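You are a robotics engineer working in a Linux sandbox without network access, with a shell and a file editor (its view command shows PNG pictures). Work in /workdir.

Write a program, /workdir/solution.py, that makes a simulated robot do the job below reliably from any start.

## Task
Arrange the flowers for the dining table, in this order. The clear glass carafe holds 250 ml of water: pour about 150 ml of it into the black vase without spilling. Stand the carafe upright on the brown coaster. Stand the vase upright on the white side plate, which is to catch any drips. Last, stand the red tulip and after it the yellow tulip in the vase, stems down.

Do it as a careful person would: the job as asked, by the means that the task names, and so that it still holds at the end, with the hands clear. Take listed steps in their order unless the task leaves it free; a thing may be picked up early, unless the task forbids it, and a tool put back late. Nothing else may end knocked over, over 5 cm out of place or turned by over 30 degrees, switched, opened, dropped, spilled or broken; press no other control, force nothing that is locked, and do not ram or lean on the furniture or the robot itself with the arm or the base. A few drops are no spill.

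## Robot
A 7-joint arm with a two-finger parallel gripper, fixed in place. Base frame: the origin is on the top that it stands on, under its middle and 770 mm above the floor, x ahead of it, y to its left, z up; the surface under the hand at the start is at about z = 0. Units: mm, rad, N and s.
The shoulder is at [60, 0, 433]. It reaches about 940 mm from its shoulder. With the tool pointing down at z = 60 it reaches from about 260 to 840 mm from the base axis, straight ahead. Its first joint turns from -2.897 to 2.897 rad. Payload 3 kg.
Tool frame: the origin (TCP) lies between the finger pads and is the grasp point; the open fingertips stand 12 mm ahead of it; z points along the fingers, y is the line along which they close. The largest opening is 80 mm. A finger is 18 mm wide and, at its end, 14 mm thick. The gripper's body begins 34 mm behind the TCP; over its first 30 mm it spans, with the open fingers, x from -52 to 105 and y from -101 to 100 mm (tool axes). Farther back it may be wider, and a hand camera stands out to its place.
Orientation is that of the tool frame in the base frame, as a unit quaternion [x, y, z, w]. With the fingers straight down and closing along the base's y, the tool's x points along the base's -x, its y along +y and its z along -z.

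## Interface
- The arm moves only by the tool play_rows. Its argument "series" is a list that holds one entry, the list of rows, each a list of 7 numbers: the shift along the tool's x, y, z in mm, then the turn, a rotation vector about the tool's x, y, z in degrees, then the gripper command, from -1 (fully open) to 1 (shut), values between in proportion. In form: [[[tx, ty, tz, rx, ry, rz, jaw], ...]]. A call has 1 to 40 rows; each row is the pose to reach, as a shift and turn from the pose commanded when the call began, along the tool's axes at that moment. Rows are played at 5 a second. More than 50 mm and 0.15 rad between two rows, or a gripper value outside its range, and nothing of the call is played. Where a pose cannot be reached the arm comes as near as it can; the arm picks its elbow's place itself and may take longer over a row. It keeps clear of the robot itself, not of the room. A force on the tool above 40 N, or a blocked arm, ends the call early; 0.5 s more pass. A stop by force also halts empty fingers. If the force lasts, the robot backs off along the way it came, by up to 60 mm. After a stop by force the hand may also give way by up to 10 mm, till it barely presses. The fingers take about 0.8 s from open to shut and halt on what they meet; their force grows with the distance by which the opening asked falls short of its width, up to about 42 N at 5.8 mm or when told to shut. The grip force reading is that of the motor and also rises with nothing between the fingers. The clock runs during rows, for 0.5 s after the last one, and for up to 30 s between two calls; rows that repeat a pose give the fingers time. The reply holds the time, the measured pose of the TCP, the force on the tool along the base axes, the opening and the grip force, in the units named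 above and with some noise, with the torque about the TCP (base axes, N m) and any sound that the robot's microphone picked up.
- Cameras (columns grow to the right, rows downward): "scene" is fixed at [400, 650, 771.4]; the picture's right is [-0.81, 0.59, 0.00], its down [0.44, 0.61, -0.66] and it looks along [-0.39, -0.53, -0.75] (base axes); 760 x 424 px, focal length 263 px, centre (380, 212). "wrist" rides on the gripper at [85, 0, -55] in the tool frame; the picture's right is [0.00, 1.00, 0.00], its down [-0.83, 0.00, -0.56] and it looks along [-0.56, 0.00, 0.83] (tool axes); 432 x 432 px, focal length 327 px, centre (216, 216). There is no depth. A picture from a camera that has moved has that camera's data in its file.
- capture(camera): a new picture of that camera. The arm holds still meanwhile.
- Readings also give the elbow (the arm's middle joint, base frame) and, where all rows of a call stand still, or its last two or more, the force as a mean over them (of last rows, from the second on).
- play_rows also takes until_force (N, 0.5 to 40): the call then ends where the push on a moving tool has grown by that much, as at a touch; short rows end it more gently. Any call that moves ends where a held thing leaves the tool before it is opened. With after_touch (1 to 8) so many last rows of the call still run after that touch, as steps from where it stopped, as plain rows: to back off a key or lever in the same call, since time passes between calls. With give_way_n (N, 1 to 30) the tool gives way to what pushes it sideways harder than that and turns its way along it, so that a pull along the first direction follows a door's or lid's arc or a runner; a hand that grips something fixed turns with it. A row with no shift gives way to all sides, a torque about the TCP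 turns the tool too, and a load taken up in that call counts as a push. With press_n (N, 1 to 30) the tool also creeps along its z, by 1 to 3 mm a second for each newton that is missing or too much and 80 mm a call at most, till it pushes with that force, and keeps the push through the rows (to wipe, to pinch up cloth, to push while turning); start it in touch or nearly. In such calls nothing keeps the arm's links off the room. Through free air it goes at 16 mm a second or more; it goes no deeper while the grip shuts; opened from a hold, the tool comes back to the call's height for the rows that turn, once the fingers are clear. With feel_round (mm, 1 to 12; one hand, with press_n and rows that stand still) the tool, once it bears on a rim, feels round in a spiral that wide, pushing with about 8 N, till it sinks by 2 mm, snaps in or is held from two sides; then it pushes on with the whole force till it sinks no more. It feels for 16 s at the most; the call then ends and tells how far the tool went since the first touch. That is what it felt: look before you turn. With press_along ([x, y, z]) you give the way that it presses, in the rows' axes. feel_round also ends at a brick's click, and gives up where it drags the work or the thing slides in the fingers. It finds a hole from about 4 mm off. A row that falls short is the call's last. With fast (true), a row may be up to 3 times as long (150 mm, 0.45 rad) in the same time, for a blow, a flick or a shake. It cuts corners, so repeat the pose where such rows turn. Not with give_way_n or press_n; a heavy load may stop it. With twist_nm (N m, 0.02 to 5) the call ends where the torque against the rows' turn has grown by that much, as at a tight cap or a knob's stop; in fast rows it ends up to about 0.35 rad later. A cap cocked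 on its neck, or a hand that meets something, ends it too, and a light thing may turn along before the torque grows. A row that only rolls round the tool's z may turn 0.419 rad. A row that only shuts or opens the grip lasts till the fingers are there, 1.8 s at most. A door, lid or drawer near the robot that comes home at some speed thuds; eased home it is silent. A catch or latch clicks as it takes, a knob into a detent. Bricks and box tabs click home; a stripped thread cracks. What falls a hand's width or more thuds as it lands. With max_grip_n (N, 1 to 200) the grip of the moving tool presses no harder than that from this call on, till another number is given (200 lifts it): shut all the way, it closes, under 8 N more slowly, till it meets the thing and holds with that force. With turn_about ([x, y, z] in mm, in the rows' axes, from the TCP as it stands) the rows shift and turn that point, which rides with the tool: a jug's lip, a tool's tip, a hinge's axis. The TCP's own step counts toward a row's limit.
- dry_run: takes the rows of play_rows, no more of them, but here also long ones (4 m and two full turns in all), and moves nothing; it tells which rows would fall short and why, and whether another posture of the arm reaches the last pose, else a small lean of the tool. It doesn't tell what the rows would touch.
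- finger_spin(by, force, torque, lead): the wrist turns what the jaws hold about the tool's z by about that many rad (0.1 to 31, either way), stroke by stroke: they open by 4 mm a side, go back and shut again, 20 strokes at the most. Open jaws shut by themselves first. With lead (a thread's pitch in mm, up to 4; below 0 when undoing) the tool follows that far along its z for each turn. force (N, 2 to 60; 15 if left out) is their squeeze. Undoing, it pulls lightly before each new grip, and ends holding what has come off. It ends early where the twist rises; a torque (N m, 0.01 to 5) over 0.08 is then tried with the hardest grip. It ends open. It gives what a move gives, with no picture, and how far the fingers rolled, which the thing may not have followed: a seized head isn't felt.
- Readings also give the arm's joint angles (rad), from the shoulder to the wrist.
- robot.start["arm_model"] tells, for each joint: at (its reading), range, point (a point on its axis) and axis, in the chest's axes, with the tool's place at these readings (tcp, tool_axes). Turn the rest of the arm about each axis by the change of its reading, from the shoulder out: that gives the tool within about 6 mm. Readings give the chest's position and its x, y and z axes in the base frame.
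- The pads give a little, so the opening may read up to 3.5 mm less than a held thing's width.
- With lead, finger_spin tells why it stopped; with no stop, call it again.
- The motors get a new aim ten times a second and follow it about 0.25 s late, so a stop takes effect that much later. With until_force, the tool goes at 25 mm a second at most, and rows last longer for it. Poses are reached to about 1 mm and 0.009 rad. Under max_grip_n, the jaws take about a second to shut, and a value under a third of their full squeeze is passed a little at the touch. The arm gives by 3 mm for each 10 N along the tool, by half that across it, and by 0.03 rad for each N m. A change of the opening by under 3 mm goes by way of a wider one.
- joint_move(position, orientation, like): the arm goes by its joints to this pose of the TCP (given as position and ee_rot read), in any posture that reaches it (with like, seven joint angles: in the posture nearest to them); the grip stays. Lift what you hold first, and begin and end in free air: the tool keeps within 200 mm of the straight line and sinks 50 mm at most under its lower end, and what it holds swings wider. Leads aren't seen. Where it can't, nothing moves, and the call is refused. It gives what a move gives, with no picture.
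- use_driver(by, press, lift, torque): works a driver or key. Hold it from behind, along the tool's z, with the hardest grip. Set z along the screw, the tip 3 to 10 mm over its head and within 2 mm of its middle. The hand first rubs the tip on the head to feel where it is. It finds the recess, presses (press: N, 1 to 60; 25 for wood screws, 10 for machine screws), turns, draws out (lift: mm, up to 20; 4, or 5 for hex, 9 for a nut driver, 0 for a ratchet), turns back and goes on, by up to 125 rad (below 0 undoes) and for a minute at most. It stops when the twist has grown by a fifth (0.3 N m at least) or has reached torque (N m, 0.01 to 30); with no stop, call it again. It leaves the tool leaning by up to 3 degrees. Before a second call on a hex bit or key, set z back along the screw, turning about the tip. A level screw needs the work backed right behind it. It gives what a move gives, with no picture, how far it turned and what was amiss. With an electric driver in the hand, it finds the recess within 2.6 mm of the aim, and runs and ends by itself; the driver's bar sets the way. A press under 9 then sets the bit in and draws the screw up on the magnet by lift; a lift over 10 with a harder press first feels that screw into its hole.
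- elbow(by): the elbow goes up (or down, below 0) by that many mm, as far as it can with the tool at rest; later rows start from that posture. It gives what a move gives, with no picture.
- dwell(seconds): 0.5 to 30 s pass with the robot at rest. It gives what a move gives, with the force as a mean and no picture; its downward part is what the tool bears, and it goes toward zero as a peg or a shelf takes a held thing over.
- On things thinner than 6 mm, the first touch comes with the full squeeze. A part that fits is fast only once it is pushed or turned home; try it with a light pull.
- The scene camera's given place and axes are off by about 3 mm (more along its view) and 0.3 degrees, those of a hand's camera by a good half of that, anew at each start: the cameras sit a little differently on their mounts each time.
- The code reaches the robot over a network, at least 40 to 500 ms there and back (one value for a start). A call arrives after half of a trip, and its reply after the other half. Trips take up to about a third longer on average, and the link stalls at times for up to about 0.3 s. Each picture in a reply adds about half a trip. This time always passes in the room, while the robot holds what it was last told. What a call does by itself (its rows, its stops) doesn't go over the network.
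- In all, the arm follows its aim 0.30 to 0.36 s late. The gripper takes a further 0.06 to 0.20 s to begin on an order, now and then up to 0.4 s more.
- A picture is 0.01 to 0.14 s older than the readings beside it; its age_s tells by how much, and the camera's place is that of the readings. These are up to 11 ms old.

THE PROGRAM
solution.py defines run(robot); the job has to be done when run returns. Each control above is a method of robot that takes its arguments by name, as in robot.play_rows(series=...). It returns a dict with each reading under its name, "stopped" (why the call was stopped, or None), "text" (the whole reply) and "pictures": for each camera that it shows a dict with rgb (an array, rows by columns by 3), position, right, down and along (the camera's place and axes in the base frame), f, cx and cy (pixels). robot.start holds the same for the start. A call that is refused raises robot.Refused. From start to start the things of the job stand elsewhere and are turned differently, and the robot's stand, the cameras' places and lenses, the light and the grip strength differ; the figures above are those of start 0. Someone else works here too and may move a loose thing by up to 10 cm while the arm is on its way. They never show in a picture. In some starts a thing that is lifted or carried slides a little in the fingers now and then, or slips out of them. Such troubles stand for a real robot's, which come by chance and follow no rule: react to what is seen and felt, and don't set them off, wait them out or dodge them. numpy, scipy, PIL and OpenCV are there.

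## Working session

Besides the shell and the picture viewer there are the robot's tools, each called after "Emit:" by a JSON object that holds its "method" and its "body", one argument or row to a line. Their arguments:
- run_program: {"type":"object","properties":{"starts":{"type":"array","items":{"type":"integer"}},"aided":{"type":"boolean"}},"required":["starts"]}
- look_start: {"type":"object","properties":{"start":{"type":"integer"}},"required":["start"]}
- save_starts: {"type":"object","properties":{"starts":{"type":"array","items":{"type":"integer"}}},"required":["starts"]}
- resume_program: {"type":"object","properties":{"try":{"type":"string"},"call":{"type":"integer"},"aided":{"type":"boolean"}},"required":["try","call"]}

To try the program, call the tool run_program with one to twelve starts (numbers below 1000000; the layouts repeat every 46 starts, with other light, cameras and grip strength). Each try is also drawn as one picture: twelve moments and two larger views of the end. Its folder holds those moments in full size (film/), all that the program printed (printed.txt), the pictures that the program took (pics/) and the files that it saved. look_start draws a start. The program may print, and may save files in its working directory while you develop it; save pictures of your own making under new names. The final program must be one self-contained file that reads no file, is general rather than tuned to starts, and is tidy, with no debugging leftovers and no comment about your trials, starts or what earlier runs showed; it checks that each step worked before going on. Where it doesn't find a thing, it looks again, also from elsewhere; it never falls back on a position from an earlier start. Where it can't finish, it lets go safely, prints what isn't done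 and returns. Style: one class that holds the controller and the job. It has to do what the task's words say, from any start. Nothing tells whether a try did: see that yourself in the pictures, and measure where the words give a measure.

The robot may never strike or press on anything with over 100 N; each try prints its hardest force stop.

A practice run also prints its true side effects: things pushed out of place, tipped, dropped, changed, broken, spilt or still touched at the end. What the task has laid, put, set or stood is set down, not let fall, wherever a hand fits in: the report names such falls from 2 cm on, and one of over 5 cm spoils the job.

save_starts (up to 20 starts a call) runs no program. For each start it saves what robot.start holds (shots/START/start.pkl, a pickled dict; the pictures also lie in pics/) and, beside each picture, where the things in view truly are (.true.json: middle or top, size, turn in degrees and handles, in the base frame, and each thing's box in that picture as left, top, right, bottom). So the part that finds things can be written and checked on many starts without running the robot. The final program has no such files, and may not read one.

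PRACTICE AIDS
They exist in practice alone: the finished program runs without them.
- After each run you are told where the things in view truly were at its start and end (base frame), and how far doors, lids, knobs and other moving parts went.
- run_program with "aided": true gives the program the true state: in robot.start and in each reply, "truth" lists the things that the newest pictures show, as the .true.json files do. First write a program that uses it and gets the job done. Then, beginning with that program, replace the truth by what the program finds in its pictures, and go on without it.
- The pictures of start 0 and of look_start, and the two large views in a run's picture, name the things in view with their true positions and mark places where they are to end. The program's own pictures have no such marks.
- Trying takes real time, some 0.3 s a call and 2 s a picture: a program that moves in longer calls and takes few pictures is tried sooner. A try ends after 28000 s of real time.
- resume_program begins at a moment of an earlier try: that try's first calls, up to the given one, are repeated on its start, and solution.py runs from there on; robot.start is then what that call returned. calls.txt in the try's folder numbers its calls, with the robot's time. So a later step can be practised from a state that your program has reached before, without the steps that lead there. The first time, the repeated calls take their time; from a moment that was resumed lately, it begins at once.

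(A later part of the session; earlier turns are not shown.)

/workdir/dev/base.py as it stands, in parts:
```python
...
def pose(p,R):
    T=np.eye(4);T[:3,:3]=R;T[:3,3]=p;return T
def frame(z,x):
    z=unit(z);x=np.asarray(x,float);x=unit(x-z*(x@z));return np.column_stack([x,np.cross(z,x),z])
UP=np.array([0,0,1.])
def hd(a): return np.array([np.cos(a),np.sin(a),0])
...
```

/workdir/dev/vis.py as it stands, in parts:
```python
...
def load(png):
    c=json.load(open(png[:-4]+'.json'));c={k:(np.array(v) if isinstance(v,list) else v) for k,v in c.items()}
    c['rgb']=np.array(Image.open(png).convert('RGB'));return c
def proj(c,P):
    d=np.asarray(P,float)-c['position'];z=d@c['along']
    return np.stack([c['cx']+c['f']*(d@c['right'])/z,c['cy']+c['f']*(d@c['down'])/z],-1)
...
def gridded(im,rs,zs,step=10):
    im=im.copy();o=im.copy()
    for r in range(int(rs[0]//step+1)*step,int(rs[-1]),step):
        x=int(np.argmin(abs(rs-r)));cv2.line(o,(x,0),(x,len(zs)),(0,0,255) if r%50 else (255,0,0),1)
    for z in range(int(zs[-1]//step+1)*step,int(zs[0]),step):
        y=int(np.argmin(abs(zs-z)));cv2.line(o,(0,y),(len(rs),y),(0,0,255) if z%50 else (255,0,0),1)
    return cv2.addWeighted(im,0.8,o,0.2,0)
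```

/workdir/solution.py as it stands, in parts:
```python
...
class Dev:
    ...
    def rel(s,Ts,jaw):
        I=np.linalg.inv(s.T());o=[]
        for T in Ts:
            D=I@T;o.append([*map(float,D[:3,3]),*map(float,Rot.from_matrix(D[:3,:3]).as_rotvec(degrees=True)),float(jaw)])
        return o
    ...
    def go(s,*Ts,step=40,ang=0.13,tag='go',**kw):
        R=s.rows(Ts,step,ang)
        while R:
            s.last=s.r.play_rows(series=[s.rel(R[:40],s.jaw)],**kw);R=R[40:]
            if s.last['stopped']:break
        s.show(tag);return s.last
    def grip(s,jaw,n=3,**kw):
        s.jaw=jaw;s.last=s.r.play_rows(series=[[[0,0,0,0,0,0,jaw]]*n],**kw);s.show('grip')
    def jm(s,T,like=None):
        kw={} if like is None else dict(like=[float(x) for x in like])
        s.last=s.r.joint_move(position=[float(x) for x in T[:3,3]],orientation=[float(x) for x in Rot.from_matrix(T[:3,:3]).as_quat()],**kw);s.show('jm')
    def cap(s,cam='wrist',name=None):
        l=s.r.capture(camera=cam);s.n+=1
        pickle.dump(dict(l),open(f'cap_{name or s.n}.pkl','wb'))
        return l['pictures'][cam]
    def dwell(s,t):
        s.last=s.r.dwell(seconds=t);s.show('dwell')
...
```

View /workdir/dev/m.png

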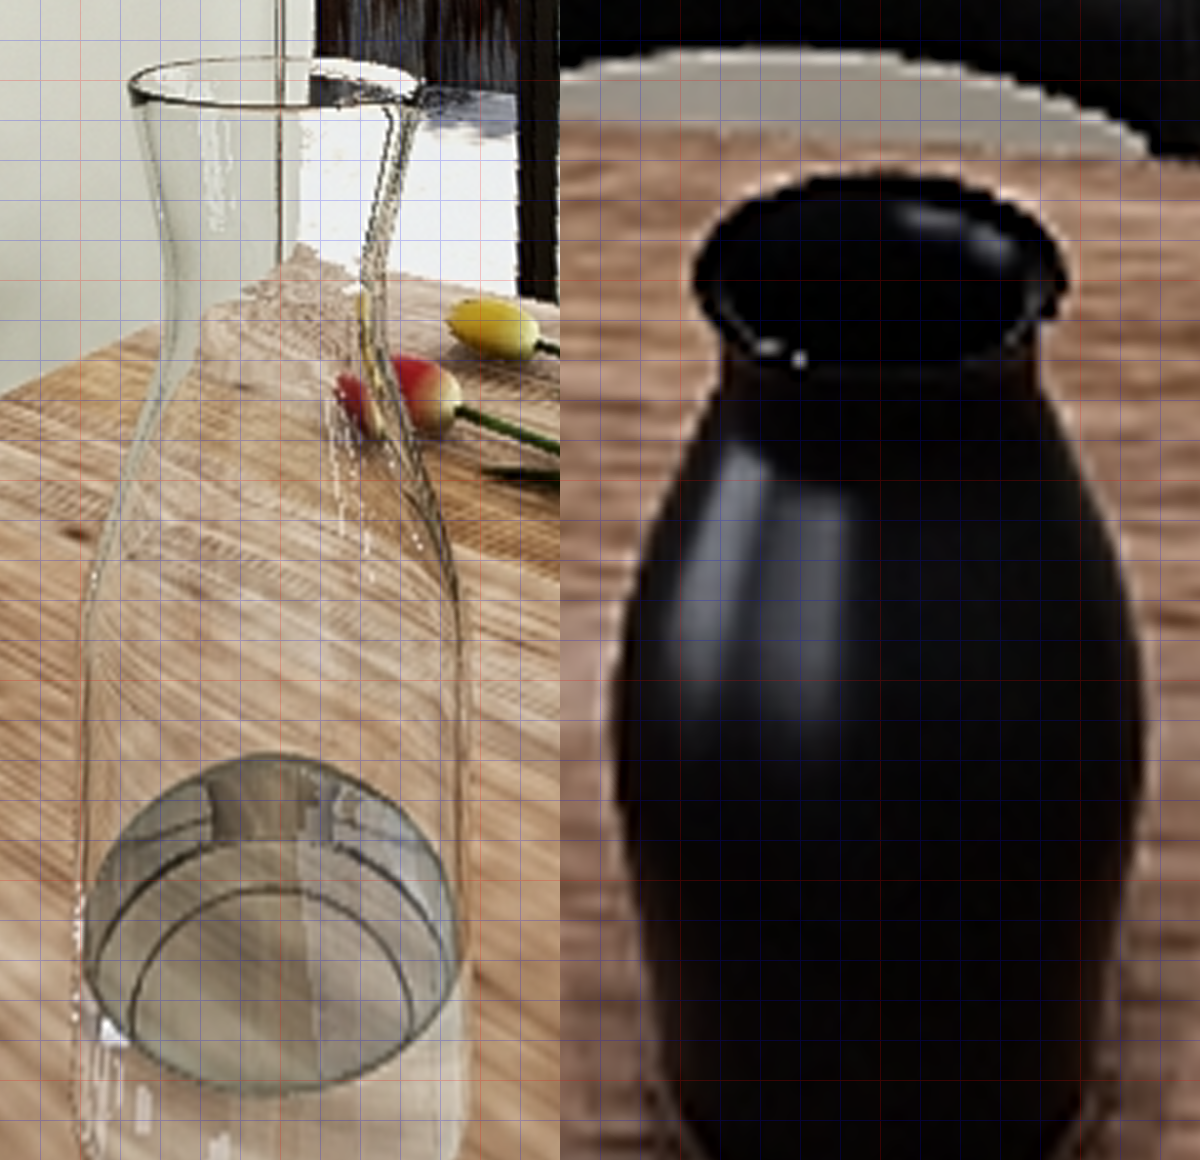

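```bash
cd /workdir; python3 - <<'E'
import sys;sys.path.insert(0,'dev')
from vis import *
def top(c,z,xs,ys):
    P=np.stack(np.broadcast_arrays(xs[None,:],ys[:,None],z),-1)
    uv=(proj(c,P)-0.5).astype(np.float32);return cv2.remap(c['rgb'],uv[...,0],uv[...,1],cv2.INTER_CUBIC)
out=[]
xs=np.arange(-300,300,1.);ys=np.arange(300,-300,-1.)
for s in (2,13,19,5,15,27):
    c=load(f'shots/{s}/pics/000_scene.png')
    im=top(c,100,xs,ys);im=(255*(im/255)**0.6).astype(np.uint8)
    out.append(gridded(im,xs,ys,25))
Image.fromarray(np.vstack([np.hstack(out[:3]),np.hstack(out[3:])])).save('dev/m.png')
E
```

```text
(no output)
```

View /workdir/dev/m.png

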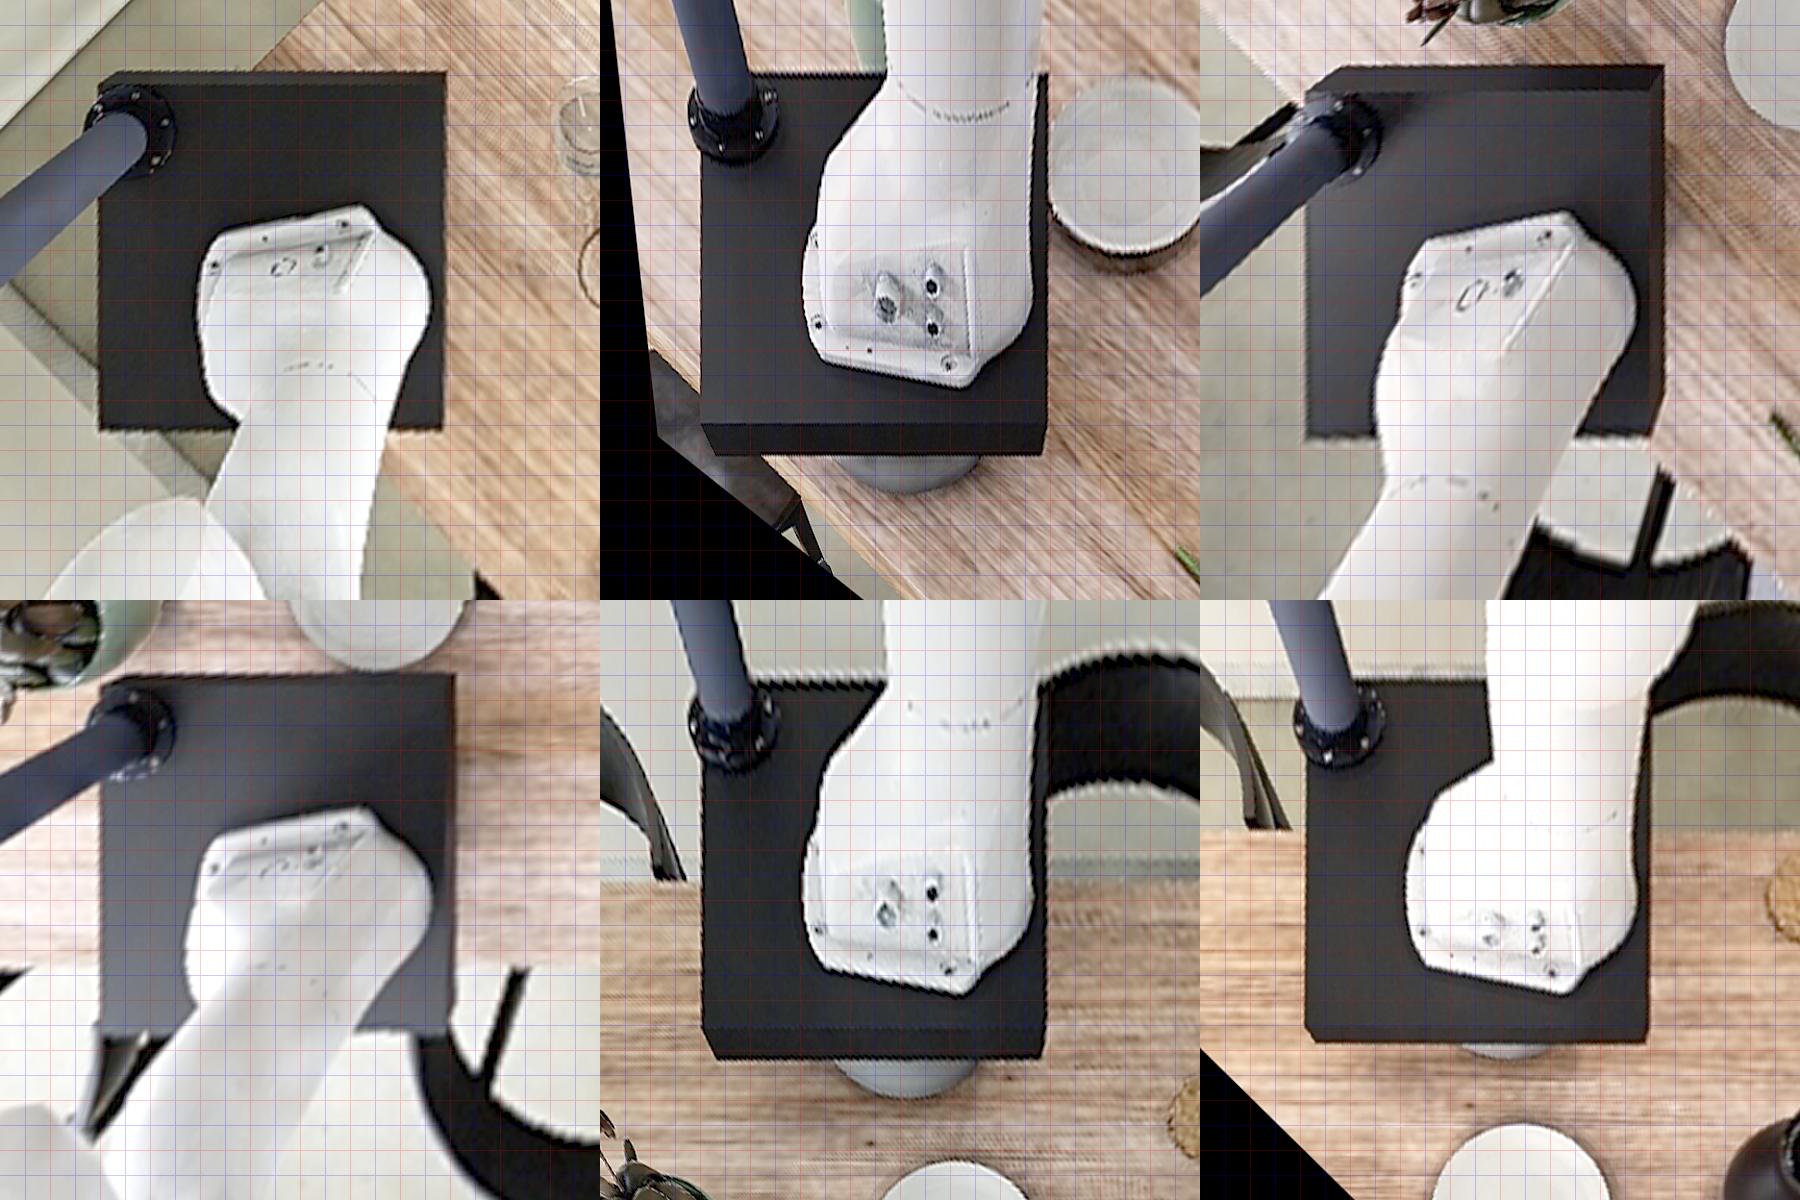

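```bash
cd /workdir; python3 - <<'E'
import sys;sys.path.insert(0,'dev')
from vis import *
import matplotlib
E
python3 - <<'E'
import sys;sys.path.insert(0,'/workdir/dev')
from vis import *
# table frame from tulips
for s in range(36):
    t=json.load(open(f'/workdir/shots/{s}/pics/000_scene.true.json'))['things']
    tu=[x for x in t if x['name']=='tulip'];a=np.radians(tu[0]['yaw']+90)
    X=np.array([np.cos(a),np.sin(a)]);Y=np.array([-X[1],X[0]]);o=np.array(tu[0]['centre'][:2])
    f=lambda p:[int((np.array(p[:2])-o)@X),int((np.array(p[:2])-o)@Y)]
    print(s,'base',f([60,0]),int(-np.degrees(a)),[(x['name'][:3],f(x.get('centre',x.get('top')))) for x in t if x['name']!='tulip' and ('centre' in x or 'plate' in x['name'])])
out=[]
for s in (3,8,5,16,1,6):
    t=json.load(open(f'/workdir/shots/{s}/pics/000_scene.true.json'))['things']
    tu=[x for x in t if x['name']=='tulip'];a=np.radians(tu[0]['yaw']+90)
    X=np.array([np.cos(a),np.sin(a),0]);Y=np.array([-X[1],X[0],0]);o=np.array(tu[0]['centre'][:2]+[0])
    c=load(f'/workdir/shots/{s}/pics/000_scene.png')
    xs=np.arange(-1200,600,3.);ys=np.arange(900,-500,-3.)
    P=o+xs[None,:,None]*X+ys[:,None,None]*Y
    uv=(proj(c,P)-0.5).astype(np.float32);im=cv2.remap(c['rgb'],uv[...,0],uv[...,1],cv2.INTER_CUBIC)
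    out.append(gridded(im,xs,ys,100))
Image.fromarray(np.vstack([np.hstack(out[:3]),np.hstack(out[3:])])).save('/workdir/dev/m.png')
E
```

```text
0 base [-538, 317] -45 [('car', [7, 316]), ('vas', [-206, 250]), ('coa', [-306, 569]), ('sid', [-485, 123])]
1 base [-471, -90] 0 [('car', [-7, 258]), ('vas', [-243, 202]), ('coa', [-186, 405]), ('sid', [-484, 219])]
2 base [126, 467] -135 [('car', [50, 198]), ('vas', [-126, 178]), ('coa', [-366, 522]), ('sid', [-462, 169])]
3 base [108, 510] -180 [('car', [-184, 366]), ('vas', [-54, 155]), ('coa', [-378, 497]), ('sid', [-312, 72])]
4 base [-588, 468] -45 [('car', [120, 511]), ('vas', [-338, 67]), ('coa', [-208, 515]), ('sid', [-410, 316])]
5 base [-471, -90] 0 [('car', [-247, 368]), ('vas', [-47, 226]), ('coa', [-429, 475]), ('sid', [-491, 209])]
6 base [108, 510] -180 [('car', [-7, 132]), ('vas', [-178, 183]), ('coa', [-214, 339]), ('sid', [-460, 203])]
7 base [-538, 417] -45 [('car', [44, 193]), ('vas', [-115, 224]), ('coa', [-274, 579]), ('sid', [-460, 140])]
8 base [-471, -90] 0 [('car', [109, 364]), ('vas', [-63, 200]), ('coa', [-236, 323]), ('sid', [-481, 216])]
9 base [-488, -47] 45 [('car', [-38, 147]), ('vas', [-226, 270]), ('coa', [-353, 523]), ('sid', [-492, 263])]
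10 base [-488, -47] 45 [('car', [142, 398]), ('vas', [-243, 243]), ('coa', [-306, 552]), ('sid', [-466, 250])]
11 base [-588, 367] -45 [('car', [122, 337]), ('vas', [-203, 161]), ('coa', [-32, 485]), ('sid', [-424, 89])]
12 base [-288, -48] 45 [('car', [55, 439]), ('vas', [-265, 335]), ('coa', [-342, 618])]
13 base [-488, -47] 45 [('car', [7, 267]), ('vas', [-137, 215]), ('coa', [-405, 507]), ('sid', [-526, 266])]
14 base [-538, 317] -45 [('car', [57, 432]), ('vas', [-143, 242]), ('coa', [-356, 468]), ('sid', [-515, 99])]
15 base [-471, 510] 0 [('car', [176, 328]), ('vas', [-71, 200]), ('coa', [-171, 374]), ('sid', [-476, 210])]
16 base [-531, 449] -90 [('car', [156, 254]), ('vas', [-4, 205]), ('coa', [-118, 381]), ('sid', [-444, 150])]
17 base [-421, -90] 0 [('car', [11, 153]), ('vas', [-150, 163]), ('coa', [-213, 371]), ('sid', [-483, 246])]
18 base [-581, 399] -90 [('car', [-6, 322]), ('vas', [-194, 248]), ('coa', [-163, 445]), ('sid', [-498, 136])]
19 base [-488, -47] 45 [('car', [91, 313]), ('vas', [-122, 157]), ('coa', [-236, 448]), ('sid', [-463, 256])]
20 base [-488, -47] 45 [('car', [43, 442]), ('vas', [-70, 157]), ('coa', [-142, 596]), ('sid', [-275, 256])]
21 base [-488, -47] 45 [('car', [-11, 206]), ('vas', [-268, 328]), ('coa', [-348, 556]), ('sid', [-589, 429])]
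22 base [-488, -47] 45 [('car', [2, 248]), ('vas', [-248, 219]), ('coa', [-329, 493]), ('sid', [-555, 287])]
23 base [-538, 417] -45 [('car', [20, 188]), ('vas', [-177, 258]), ('coa', [-28, 528]), ('sid', [-463, 118])]
24 base [-471, -90] 0 [('car', [154, 499]), ('vas', [-153, 157]), ('coa', [-230, 515]), ('sid', [-527, 203])]
25 base [26, 468] -135 [('car', [80, 151]), ('vas', [-196, 206]), ('coa', [-336, 494]), ('sid', [-482, 149])]
26 base [-438, -48] 45 [('car', [-48, 317]), ('vas', [-147, 125]), ('coa', [-301, 482]), ('sid', [-444, 230])]
27 base [-471, 510] 0 [('car', [74, 507]), ('vas', [-239, 225]), ('coa', [-189, 585]), ('sid', [-515, 217])]
28 base [-521, 460] 0 [('car', [86, 548]), ('vas', [-227, 226]), ('coa', [-243, 579]), ('sid', [-482, 155])]
29 base [-538, 417] -45 [('car', [103, 237]), ('vas', [-138, 166]), ('coa', [-286, 566]), ('sid', [-433, 133])]
30 base [158, 460] -180 [('car', [-216, 287]), ('vas', [-356, 41]), ('coa', [-208, 470]), ('sid', [-468, 281])]
31 base [-421, -90] 0 [('car', [151, 377]), ('vas', [-197, 247]), ('coa', [-411, 541]), ('sid', [-448, 197])]
32 base [-288, -48] 45 [('car', [33, 410]), ('vas', [-77, 209]), ('coa', [-317, 464]), ('sid', [-566, 214])]
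33 base [-488, 467] -45 [('car', [44, 441]), ('vas', [-90, 207]), ('coa', [-272, 219]), ('sid', [-506, 84])]
34 base [-488, 2] 45 [('car', [76, 206]), ('vas', [-193, 147]), ('coa', [-333, 601]), ('sid', [-463, 296])]
35 base [126, 467] -135 [('car', [52, 251]), ('vas', [-211, 224]), ('coa', [-343, 524]), ('sid', [-480, 267])]Traceback (most recent call last):
  File "<stdin>", line 3, in <module>
ModuleNotFoundError: No module named 'matplotlib'
```

View /workdir/dev/m.png

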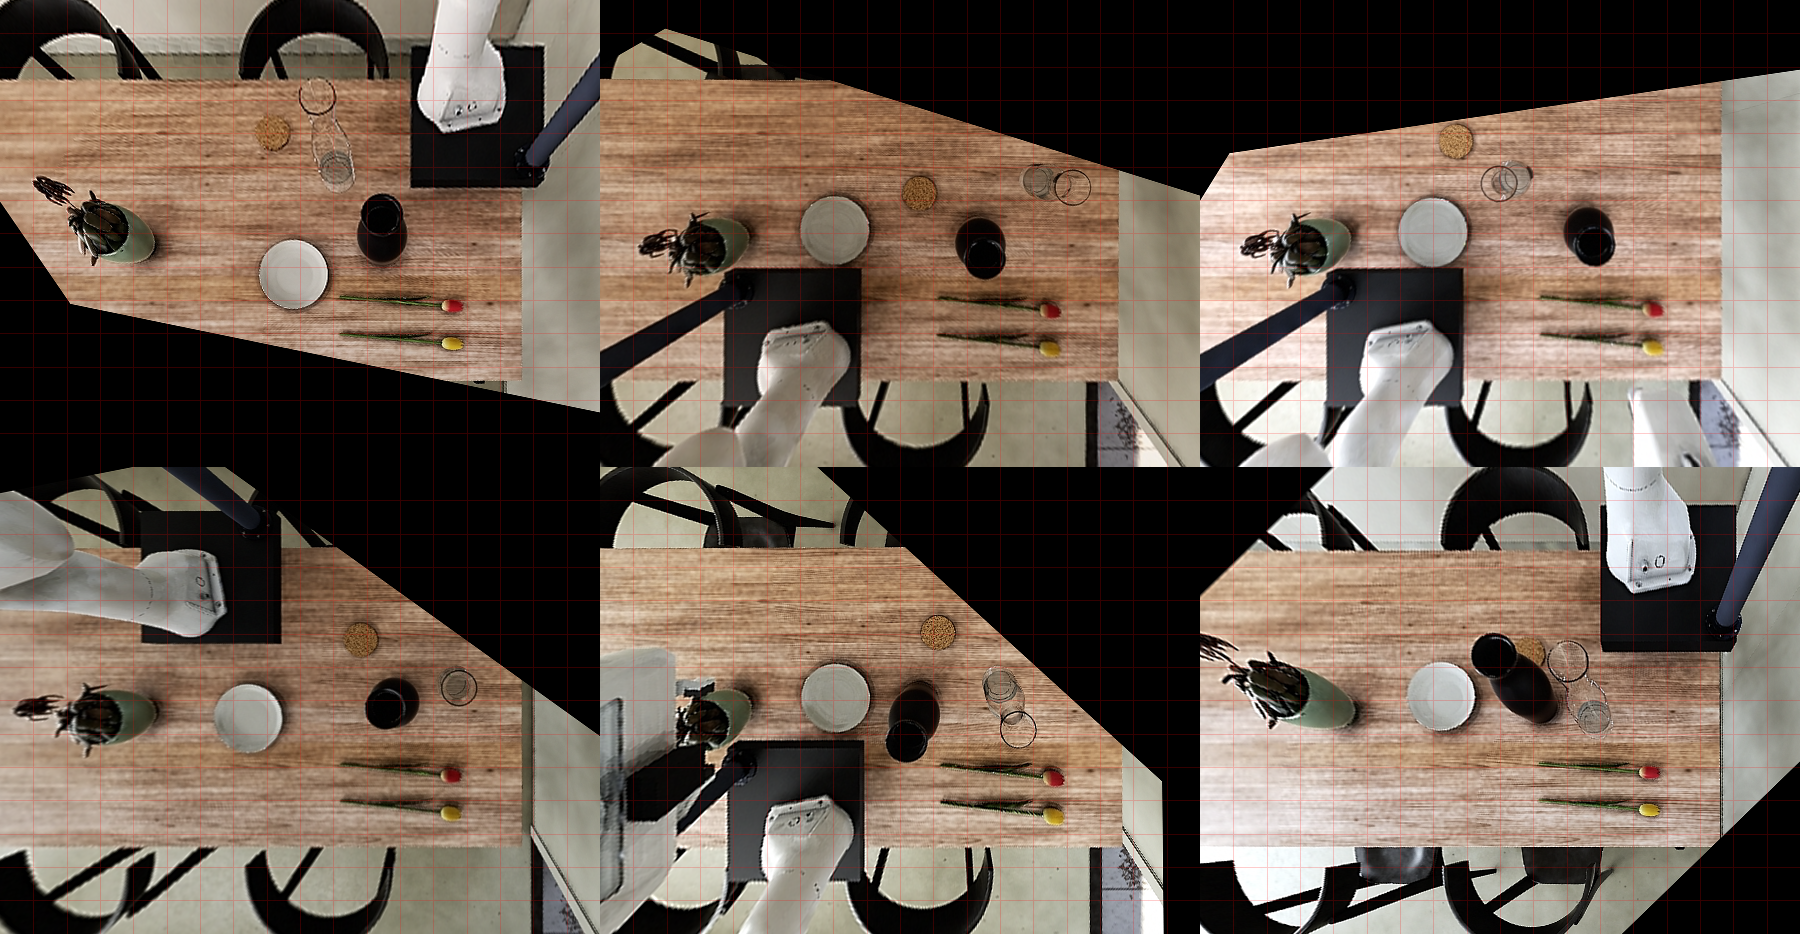

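```bash
cd /workdir; cat > dev/k2.py <<'E'
LIM=np.array([[-2.86234,2.86234],[-1.72788,1.72788],[-2.86234,2.86234],[0.10472,3.03687],[-2.86234,2.86234],[-0.57596,3.12414],[-3.64774,2.07694]])
SH=np.array([60.,0,433])
def rz(a):
    a=np.asarray(a,float);c,s=np.cos(a),np.sin(a);R=np.zeros(a.shape+(3,3));R[...,0,0]=c;R[...,1,1]=c;R[...,0,1]=-s;R[...,1,0]=s;R[...,2,2]=1;return R
def ry(a):
    a=np.asarray(a,float);c,s=np.cos(a),np.sin(a);R=np.zeros(a.shape+(3,3));R[...,0,0]=c;R[...,2,2]=c;R[...,0,2]=s;R[...,2,0]=-s;R[...,1,1]=1;return R
OFF=np.array([[60,0,433],[0,0,0],[0,0,0],[82.5,0,316],[-82.5,0,384],[0,0,0],[-88,0,207.]])
def links(q):
    q=np.asarray(q,float);R=np.broadcast_to(np.eye(3),q.shape[:-1]+(3,3));p=np.zeros(q.shape[:-1]+(3,));Rs=[];ps=[]
    for i in range(7):
        p=p+R@OFF[i];R=R@(ry if i%2 else rz)(q[...,i]);Rs.append(R);ps.append(p)
    return np.stack(Rs,-3),np.stack(ps,-2)
def fk(q):
    R,p=links(q);return pose(p[6],R[6])
def ik_all(T,step=0.04):
    q7=np.arange(LIM[6,0],LIM[6,1],step);R6=T[:3,:3]@rz(-q7);w=T[:3,3]-R6@OFF[6]-SH
    a,b=OFF[3],OFF[4];A=a@b;B=a[0]*b[2]-a[2]*b[0]
    c=((w*w).sum(-1)-a@a-b@b)/2/np.hypot(A,B);ok=abs(c)<1
    q7,R6,w,c=q7[ok],R6[ok],w[ok],c[ok];q4=np.arctan2(B,A)+np.arccos(c)
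    w4=ry(-q4)@a+b;w6=np.einsum('nji,nj->ni',R6,w);s5=-w6[:,1]/w4[:,0];ok=abs(s5)<1
    q7,R6,q4,w4,w6,s5=[x[ok] for x in (q7,R6,q4,w4,w6,s5)];out=[]
    for q5 in (np.arcsin(s5),(2*np.pi-np.arcsin(s5))%(2*np.pi)-np.pi):
        q6=np.arctan2(w4[:,0]*np.cos(q5),w4[:,2])-np.arctan2(w6[:,0],w6[:,2]);q6=(q6+2)%(2*np.pi)-2
        R3=R6@ry(-q6)@rz(-q5)@ry(-q4)
        for g in (1,-1):
            out.append(np.stack([np.arctan2(g*R3[:,1,2],g*R3[:,0,2]),g*np.arccos(np.clip(R3[:,2,2],-1,1)),np.arctan2(g*R3[:,2,1],-g*R3[:,2,0]),q4,q5,q6,q7],1))
    Q=np.vstack(out);return Q[((Q>LIM[:,0])&(Q<LIM[:,1])).all(1)]
def margin(Q): return np.minimum(Q-LIM[:,0],LIM[:,1]-Q).min(-1)
def side(yaw,pitch=0,roll=0):
    z=hd(yaw)*np.cos(pitch)-UP*np.sin(pitch);R=frame(z,UP*np.cos(pitch)+hd(yaw)*np.sin(pitch))
    return Rot.from_rotvec(hd(yaw)*roll).as_matrix()@R
E
cat dev/base.py dev/k2.py > dev/lib.py
python3 - <<'E'
import sys;sys.path.insert(0,'dev')
from lib import *
d=pickle.load(open('shots/0/start.pkl','rb'));T=fk(d['joint angles']);print(T)
Q=ik_all(T);print(len(Q),max(abs(fk(q)-T).max() for q in Q))
c=np.array([447,385,195.]);v=np.array([342,187,280.])
for yaw in range(-180,180,20):
    y=np.radians(yaw);o=[]
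    for T in (pose(c,side(y)),pose(v+hd(y+np.pi/2)*68,side(y,0,np.radians(95))),pose(v-hd(y+np.pi/2)*68,side(y,0,-np.radians(95))),pose([46,342,200],side(y))):
        Q=ik_all(T)
        if len(Q):
            k=np.argmax(margin(Q));o.append(f'{margin(Q[k]):.2f} {np.round(Q[k],1)}')
        else:o.append('none')
    print(yaw,*o)
E
```

```text
[[ -1.     0.    -0.   246.15]
 [  0.     1.    -0.   475.7 ]
 [  0.    -0.    -1.   518.91]
 [  0.     0.     0.     1.  ]]
74 3.410605131648481e-13
-180 0.42 [0.5 1.3 0.  0.9 0.7 2.3 0.6] 0.83 [ 1.1  0.9 -0.9  2.   0.4  2.3  1.2] 1.07 [ 0.2  0.7  0.2  1.9  0.5  2.1 -1.3] 0.67 [ 1.9  0.9 -0.8  2.4  1.3  2.2 -0. ]
-160 none 0.87 [ 1.1  0.9 -0.8  1.9  0.2  2.2  1.2] 1.00 [ 0.2  0.7  0.4  1.9  0.2  2.1 -1.3] 0.87 [ 1.8  0.8 -0.7  2.2  1.   2.1 -0. ]
-140 none 0.91 [ 1.2  0.8 -0.7  1.9 -0.   2.1  1.2] 0.95 [ 0.4  0.7  0.3  1.9 -0.   2.2 -1.4] 1.00 [ 1.4  0.7 -0.1  2.   0.6  1.9  0.2]
-120 none 0.95 [ 1.3  0.8 -0.6  1.9 -0.3  2.   1.1] 1.03 [ 1.2  0.6 -0.3  2.  -0.1  2.1 -1.9] 0.94 [ 1.4  0.8 -0.   1.9  0.4  2.   0.2]
-100 none 1.00 [ 1.4  0.7 -0.6  2.  -0.5  1.9  1.1] 0.90 [ 0.2  0.7  0.8  2.1 -0.5  2.2 -1.4] 0.90 [1.5 0.8 0.  1.8 0.1 2.1 0.1]
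-80 0.55 [ 1.1  1.2 -0.   1.2 -0.8  2.2 -0.6] 0.90 [ 1.4  0.6 -0.5  2.1 -0.7  1.7  1.2] 0.73 [ 0.   0.9  1.1  2.3 -0.8  2.4 -1.4] 0.89 [ 1.7  0.8 -0.   1.8 -0.1  2.1 -0. ]
-60 0.74 [ 1.2  1.  -0.1  1.6 -1.   1.9 -0.5] 0.75 [ 1.   0.4  0.1  2.3 -1.1  1.8  1.3] 0.52 [-0.1  1.1  1.3  2.5 -1.1  2.6 -1.3] 0.92 [ 1.8  0.8  0.   1.9 -0.3  2.  -0.1]
-40 0.89 [ 1.3  0.8 -0.1  1.9 -1.2  1.6 -0.4] 0.57 [ 0.6  0.4  0.6  2.5 -1.4  1.9  1.4] 0.25 [-0.2  1.1  1.3  2.8 -1.5  2.6 -1.6] 0.98 [ 1.8  0.8  0.1  2.  -0.6  2.  -0.1]
-20 0.92 [ 1.6  0.8 -0.5  2.1 -1.4  1.3 -0.3] 0.35 [ 2.3  0.5 -1.1  2.7 -1.4  1.2  1.4] 0.08 [ 2.6  1.5 -0.8  2.7  2.7 -0.5  1. ] 0.90 [ 1.4  0.8  0.6  2.1 -1.   2.1  0. ]
0 0.76 [ 2.   0.9 -0.8  2.3 -1.7  0.9 -0. ] 0.18 [-0.4 -1.5  2.3  2.6  2.2 -0.4 -1.4] 0.05 [-0.1 -1.7  2.8  2.9  2.3 -0.1  2. ] 0.72 [ 1.2  0.9  0.9  2.3 -1.3  2.2  0.1]
20 0.67 [ 2.1  1.  -0.9  2.4 -2.1  0.9  0.4] 0.08 [-0.  -1.6  2.   2.8 -2.2  0.1 -3.6] 0.03 [-0.1 -1.7  2.4  3.  -2.3  0.3 -0. ] 0.50 [ 1.7  0.6  0.5  2.5 -1.4  1.9 -0. ]
40 0.39 [ 2.2  1.3 -1.   2.4 -2.5  1.   0.9] 0.05 [ 0.2 -1.7  2.3  3.  -2.3  0.3 -3.1] 0.13 [-2.   1.6  1.1  2.9  2.3  0.2 -2.8] 0.30 [-0.1 -0.6  2.5  2.7 -1.4  1.2  0. ]
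60 0.53 [-0.6  1.2  1.   2.4  2.3  0.9 -0.6] 0.07 [-1.9  1.7  0.9  3.   2.3  0.1  0.3] 0.16 [-1.6  1.5  0.7  2.8 -1.7 -0.4  0.8] 0.19 [-2.6  1.2 -1.   2.8 -1.5  0.5  0.4]
80 0.71 [-0.5  1.   0.9  2.3  1.9  0.9 -0.2] 0.20 [-1.6  1.5  0.7  2.7 -2.6 -0.4 -1.2] 0.28 [-1.4  0.6  1.2  2.8  1.4  1.  -1.4] 0.17 [-2.4  1.5 -0.8  2.9 -1.9  0.5  1. ]
100 0.83 [0.2 0.7 0.2 2.2 1.7 1.4 0.2] 0.14 [ 1.4  0.7 -1.3  2.9  1.5  2.2  1.7] 0.49 [ 0.8  0.5 -0.9  2.5  1.5  1.9 -1.4] 0.17 [-0.7  1.6  0.7  2.9  1.9  0.5 -1.1]
120 0.95 [0.2 0.8 0.2 2.  1.4 1.5 0.4] 0.44 [ 1.3  1.1 -1.3  2.6  1.2  2.6  1.4] 0.72 [ 1.   0.7 -1.   2.3  1.4  2.2 -1.4] 0.18 [-0.7  1.5  1.   2.9  1.5  0.2 -0.5]
140 0.82 [ 0.4  0.9 -0.   1.7  1.2  1.8  0.5] 0.66 [ 1.2  1.  -1.2  2.4  0.9  2.4  1.4] 0.90 [ 0.8  0.6 -0.7  2.1  1.1  2.1 -1.4] 0.27 [ 0.1  0.7  0.8  2.8  1.5  1.1 -0.1]
160 0.65 [0.4 1.1 0.  1.4 0.9 2.  0.6] 0.76 [ 1.1  0.9 -1.   2.2  0.7  2.3  1.3] 1.04 [ 0.5  0.6 -0.2  2.   0.8  2.1 -1.4] 0.45 [ 1.6  0.6 -0.6  2.6  1.5  1.9 -0. ]
```

```bash
cd /workdir; cat dev/lib.py > solution.py; cat >> solution.py <<'E'
def run(robot):
    d=Dev(robot)
    th={t['name']:np.array(t.get('centre',t.get('top'))) for t in d.truth}
    c=th['carafe'].copy();c[2]=0;v=th['vase'].copy();v[2]=0
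    def weigh(t=3):
        d.last=robot.dwell(seconds=t);print('   weigh',d.last['mean force'],d.last['moment'],d.last['position'],d.last['gripper_width'],d.last['ee_rot'],d.last['clock']);return d.last['mean force'][2]
    y=np.radians(-30);u=hd(y)
    T=pose(c-u*110+UP*400,side(y));Q=ik_all(T);Q=Q[(Q[:,1]>0)&(Q[:,4]<0)&(Q[:,4]>-2)];q=Q[np.argmin(abs(Q[:,2]-0.3))];print('like',q)
    d.jm(T,q);print(d.last['text']);d.grip(-1,10);d.go(T)
    P=pose(c-u*110+UP*195,side(y));G=pose(c-u*2+UP*195,side(y))
    print(robot.dry_run(series=[d.rel([P,G,pose(c+u*500+UP*195,side(y))],-1)]))
    d.go(P);d.go(P);d.cap(name='pre');weigh()
    d.go(G,step=15);d.cap(name='at');d.grip(1,5);d.cap(name='grip');d.cap('scene')
    d.go(pose(G[:3,3]+UP*40,side(y)),step=10);weigh();weigh();d.cap(name='lift')
    y=np.radians(-50);u=hd(y);s=hd(y-np.pi/2)
    def pp(th,h,back):
        th=np.radians(th);R=side(y,0,th);lip=v+UP*(199+h)-s*back
        return pose(lip-R[:,0]*55-(s*np.cos(th)-UP*np.sin(th))*37-u*8,R)
    d.go(pose(G[:3,3]+UP*160,side(np.radians(-30))),pp(0,210,60),step=25);weigh()
    d.go(pp(30,150,40),pp(55,100,25),ang=0.08);weigh();d.cap(name='55')
    for th,h in ((62,80),(68,65),(73,55),(77,45),(80,40),(82,40),(84,40),(86,40),(88,40),(90,40),(92,40),(94,40),(96,40)):
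        d.go(pp(th,h,15),ang=0.02,tag=f'tilt{th}');weigh(2);w=weigh(3)
        if th in(80,86,90,94):d.cap(name=f't{th}');d.cap('scene',name=f's{th}')
    d.go(pp(80,40,15),ang=0.05);weigh();print(d.last['truth'])
    d.go(pp(55,100,25),pp(30,150,40),pp(0,210,60),ang=0.08);weigh();d.cap(name='after')
E
```

```text
(no output)
```

Emit:
{"method": "run_program", "body": {
  "starts": [0],
  "aided": true
}}

```text
start 0: the program ran to its end; ended at 158 s after 74 calls; force stops 0; side effects: carafe is still touched; picture: runs/004_start0/film.png
truly, at the start (base frame, mm): carafe middle [447.0, 385.0, 125.0], turned 135.0 degrees; vase middle [342.0, 187.0, 100.0], turned -123.0 degrees; coaster middle [46.0, 342.0, 3.0], turned -127.0 degrees; side plate top [235.0, -100.0, 6.0], turned 51.0 degrees; tulip middle [665.0, 156.0, 8.0], turned -45.0 degrees; tulip middle [744.0, 78.0, 9.0], turned -45.0 degrees
truly, at the end (base frame, mm): carafe middle [411.0, 255.0, 283.0], turned 115.0 degrees; vase middle [342.0, 187.0, 100.0], turned -123.0 degrees; coaster middle [46.0, 342.0, 3.0], turned -127.0 degrees; tulip middle [665.0, 156.0, 8.0], turned -45.0 degrees; tulip middle [744.0, 78.0, 9.0], turned -45.0 degrees
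.09, -7.14] [-0.49, 0.56, 0.0] [390.5, 237.2, 275.8] 54.5 [-0.242, 0.664, -0.664, 0.243] 120.7
tilt92 t 122.3 p [389.5, 237.6, 278.6] F [0.3, -0.3, -6.6] M [-0.47, 0.59, -0.03] w 54.5 g 42.1 q [1.257, 0.408, -0.119, 2.372, -1.134, 1.686, 1.255] 
   weigh [-0.18, 0.15, -7.05] [-0.46, 0.58, -0.03] [389.6, 237.7, 278.6] 54.5 [-0.231, 0.669, -0.659, 0.254] 124.9
   weigh [0.02, -0.16, -6.65] [-0.46, 0.57, 0.01] [389.6, 237.7, 278.6] 54.5 [-0.231, 0.669, -0.659, 0.254] 128.6
tilt94 t 129.7 p [388.8, 236.9, 279.4] F [-0.4, -0.3, -6.2] M [-0.43, 0.52, -0.04] w 54.5 g 41.7 q [1.258, 0.407, -0.12, 2.37, -1.127, 1.688, 1.29] 
   weigh [0.22, -0.04, -6.29] [-0.42, 0.53, 0.03] [388.9, 236.8, 279.4] 54.5 [-0.217, 0.674, -0.656, 0.263] 132.4
   weigh [-0.03, -0.01, -6.37] [-0.43, 0.5, 0.01] [388.9, 236.8, 279.4] 54.5 [-0.216, 0.674, -0.656, 0.264] 136.0
tilt96 t 137.7 p [387.5, 234.9, 282.2] F [-0.2, 0.2, -6.3] M [-0.41, 0.47, 0.0] w 54.5 g 41.7 q [1.26, 0.393, -0.12, 2.386, -1.134, 1.686, 1.326] 
   weigh [-0.07, 0.06, -5.98] [-0.42, 0.46, -0.01] [387.6, 234.8, 281.4] 54.5 [-0.207, 0.676, -0.65, 0.277] 140.3
   weigh [-0.02, -0.13, -5.83] [-0.4, 0.5, 0.05] [387.6, 234.8, 281.4] 54.5 [-0.207, 0.676, -0.65, 0.277] 143.9
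go t 145.9 p [393.5, 242.0, 266.3] F [0.8, 0.1, -5.1] M [-0.39, 0.49, -0.01] w 54.5 g 41.4 q [1.236, 0.454, -0.103, 2.339, -1.136, 1.682, 1.058] 
   weigh [0.08, 0.07, -5.78] [-0.39, 0.49, 0.01] [393.6, 241.9, 266.2] 54.5 [0.299, -0.64, 0.684, -0.183] 149.6
[{'name': 'carafe', 'centre': [448.0, 287.0, 253.0], 'size': [98.0, 98.0, 250.0], 'yaw': 128.0, 'tilt': 80, 'foot_top_z': [172.0, 335.0]}, {'name': 'vase', 'centre': [342.0, 187.0, 100.0], 'size': [135.0, 131.0, 199.0], 'yaw': -123.0, 'tilt': 0, 'foot_top_z': [0.0, 199.0]}, {'name': 'coaster', 'centre': [46.0, 342.0, 3.0], 'size': [100.0, 100.0, 6.0], 'yaw': -127.0, 'tilt': 0, 'foot_top_z': [0.0, 6.0]}, {'name': 'side plate', 'top': [235.0, -100.0, 6.0], 'size': [117.0, 117.0], 'yaw': 51.0}, {'name': 'tulip', 'centre': [665.0, 156.0, 8.0], 'size': [36.0, 49.0, 362.0], 'yaw': -45.0, 'tilt': 88, 'foot_top_z': [-24.0, 41.0]}, {'name': 'tulip', 'centre': [744.0, 78.0, 9.0], 'size': [36.0, 48.0, 362.0], 'yaw': -45.0, 'tilt': 88, 'foot_top_z': [-24.0, 41.0]}]
go t 154.1 p [411.5, 255.3, 354.1] F [0.7, -0.1, -5.7] M [-0.03, 0.04, 0.0] w 54.5 g 42.0 q [1.154, 0.26, -0.033, 2.34, -1.197, 1.782, -0.492] 
   weigh [0.1, 0.04, -5.77] [0.0, -0.01, -0.01] [411.3, 255.2, 354.6] 54.5 [0.642, -0.299, 0.639, 0.3] 157.8
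```

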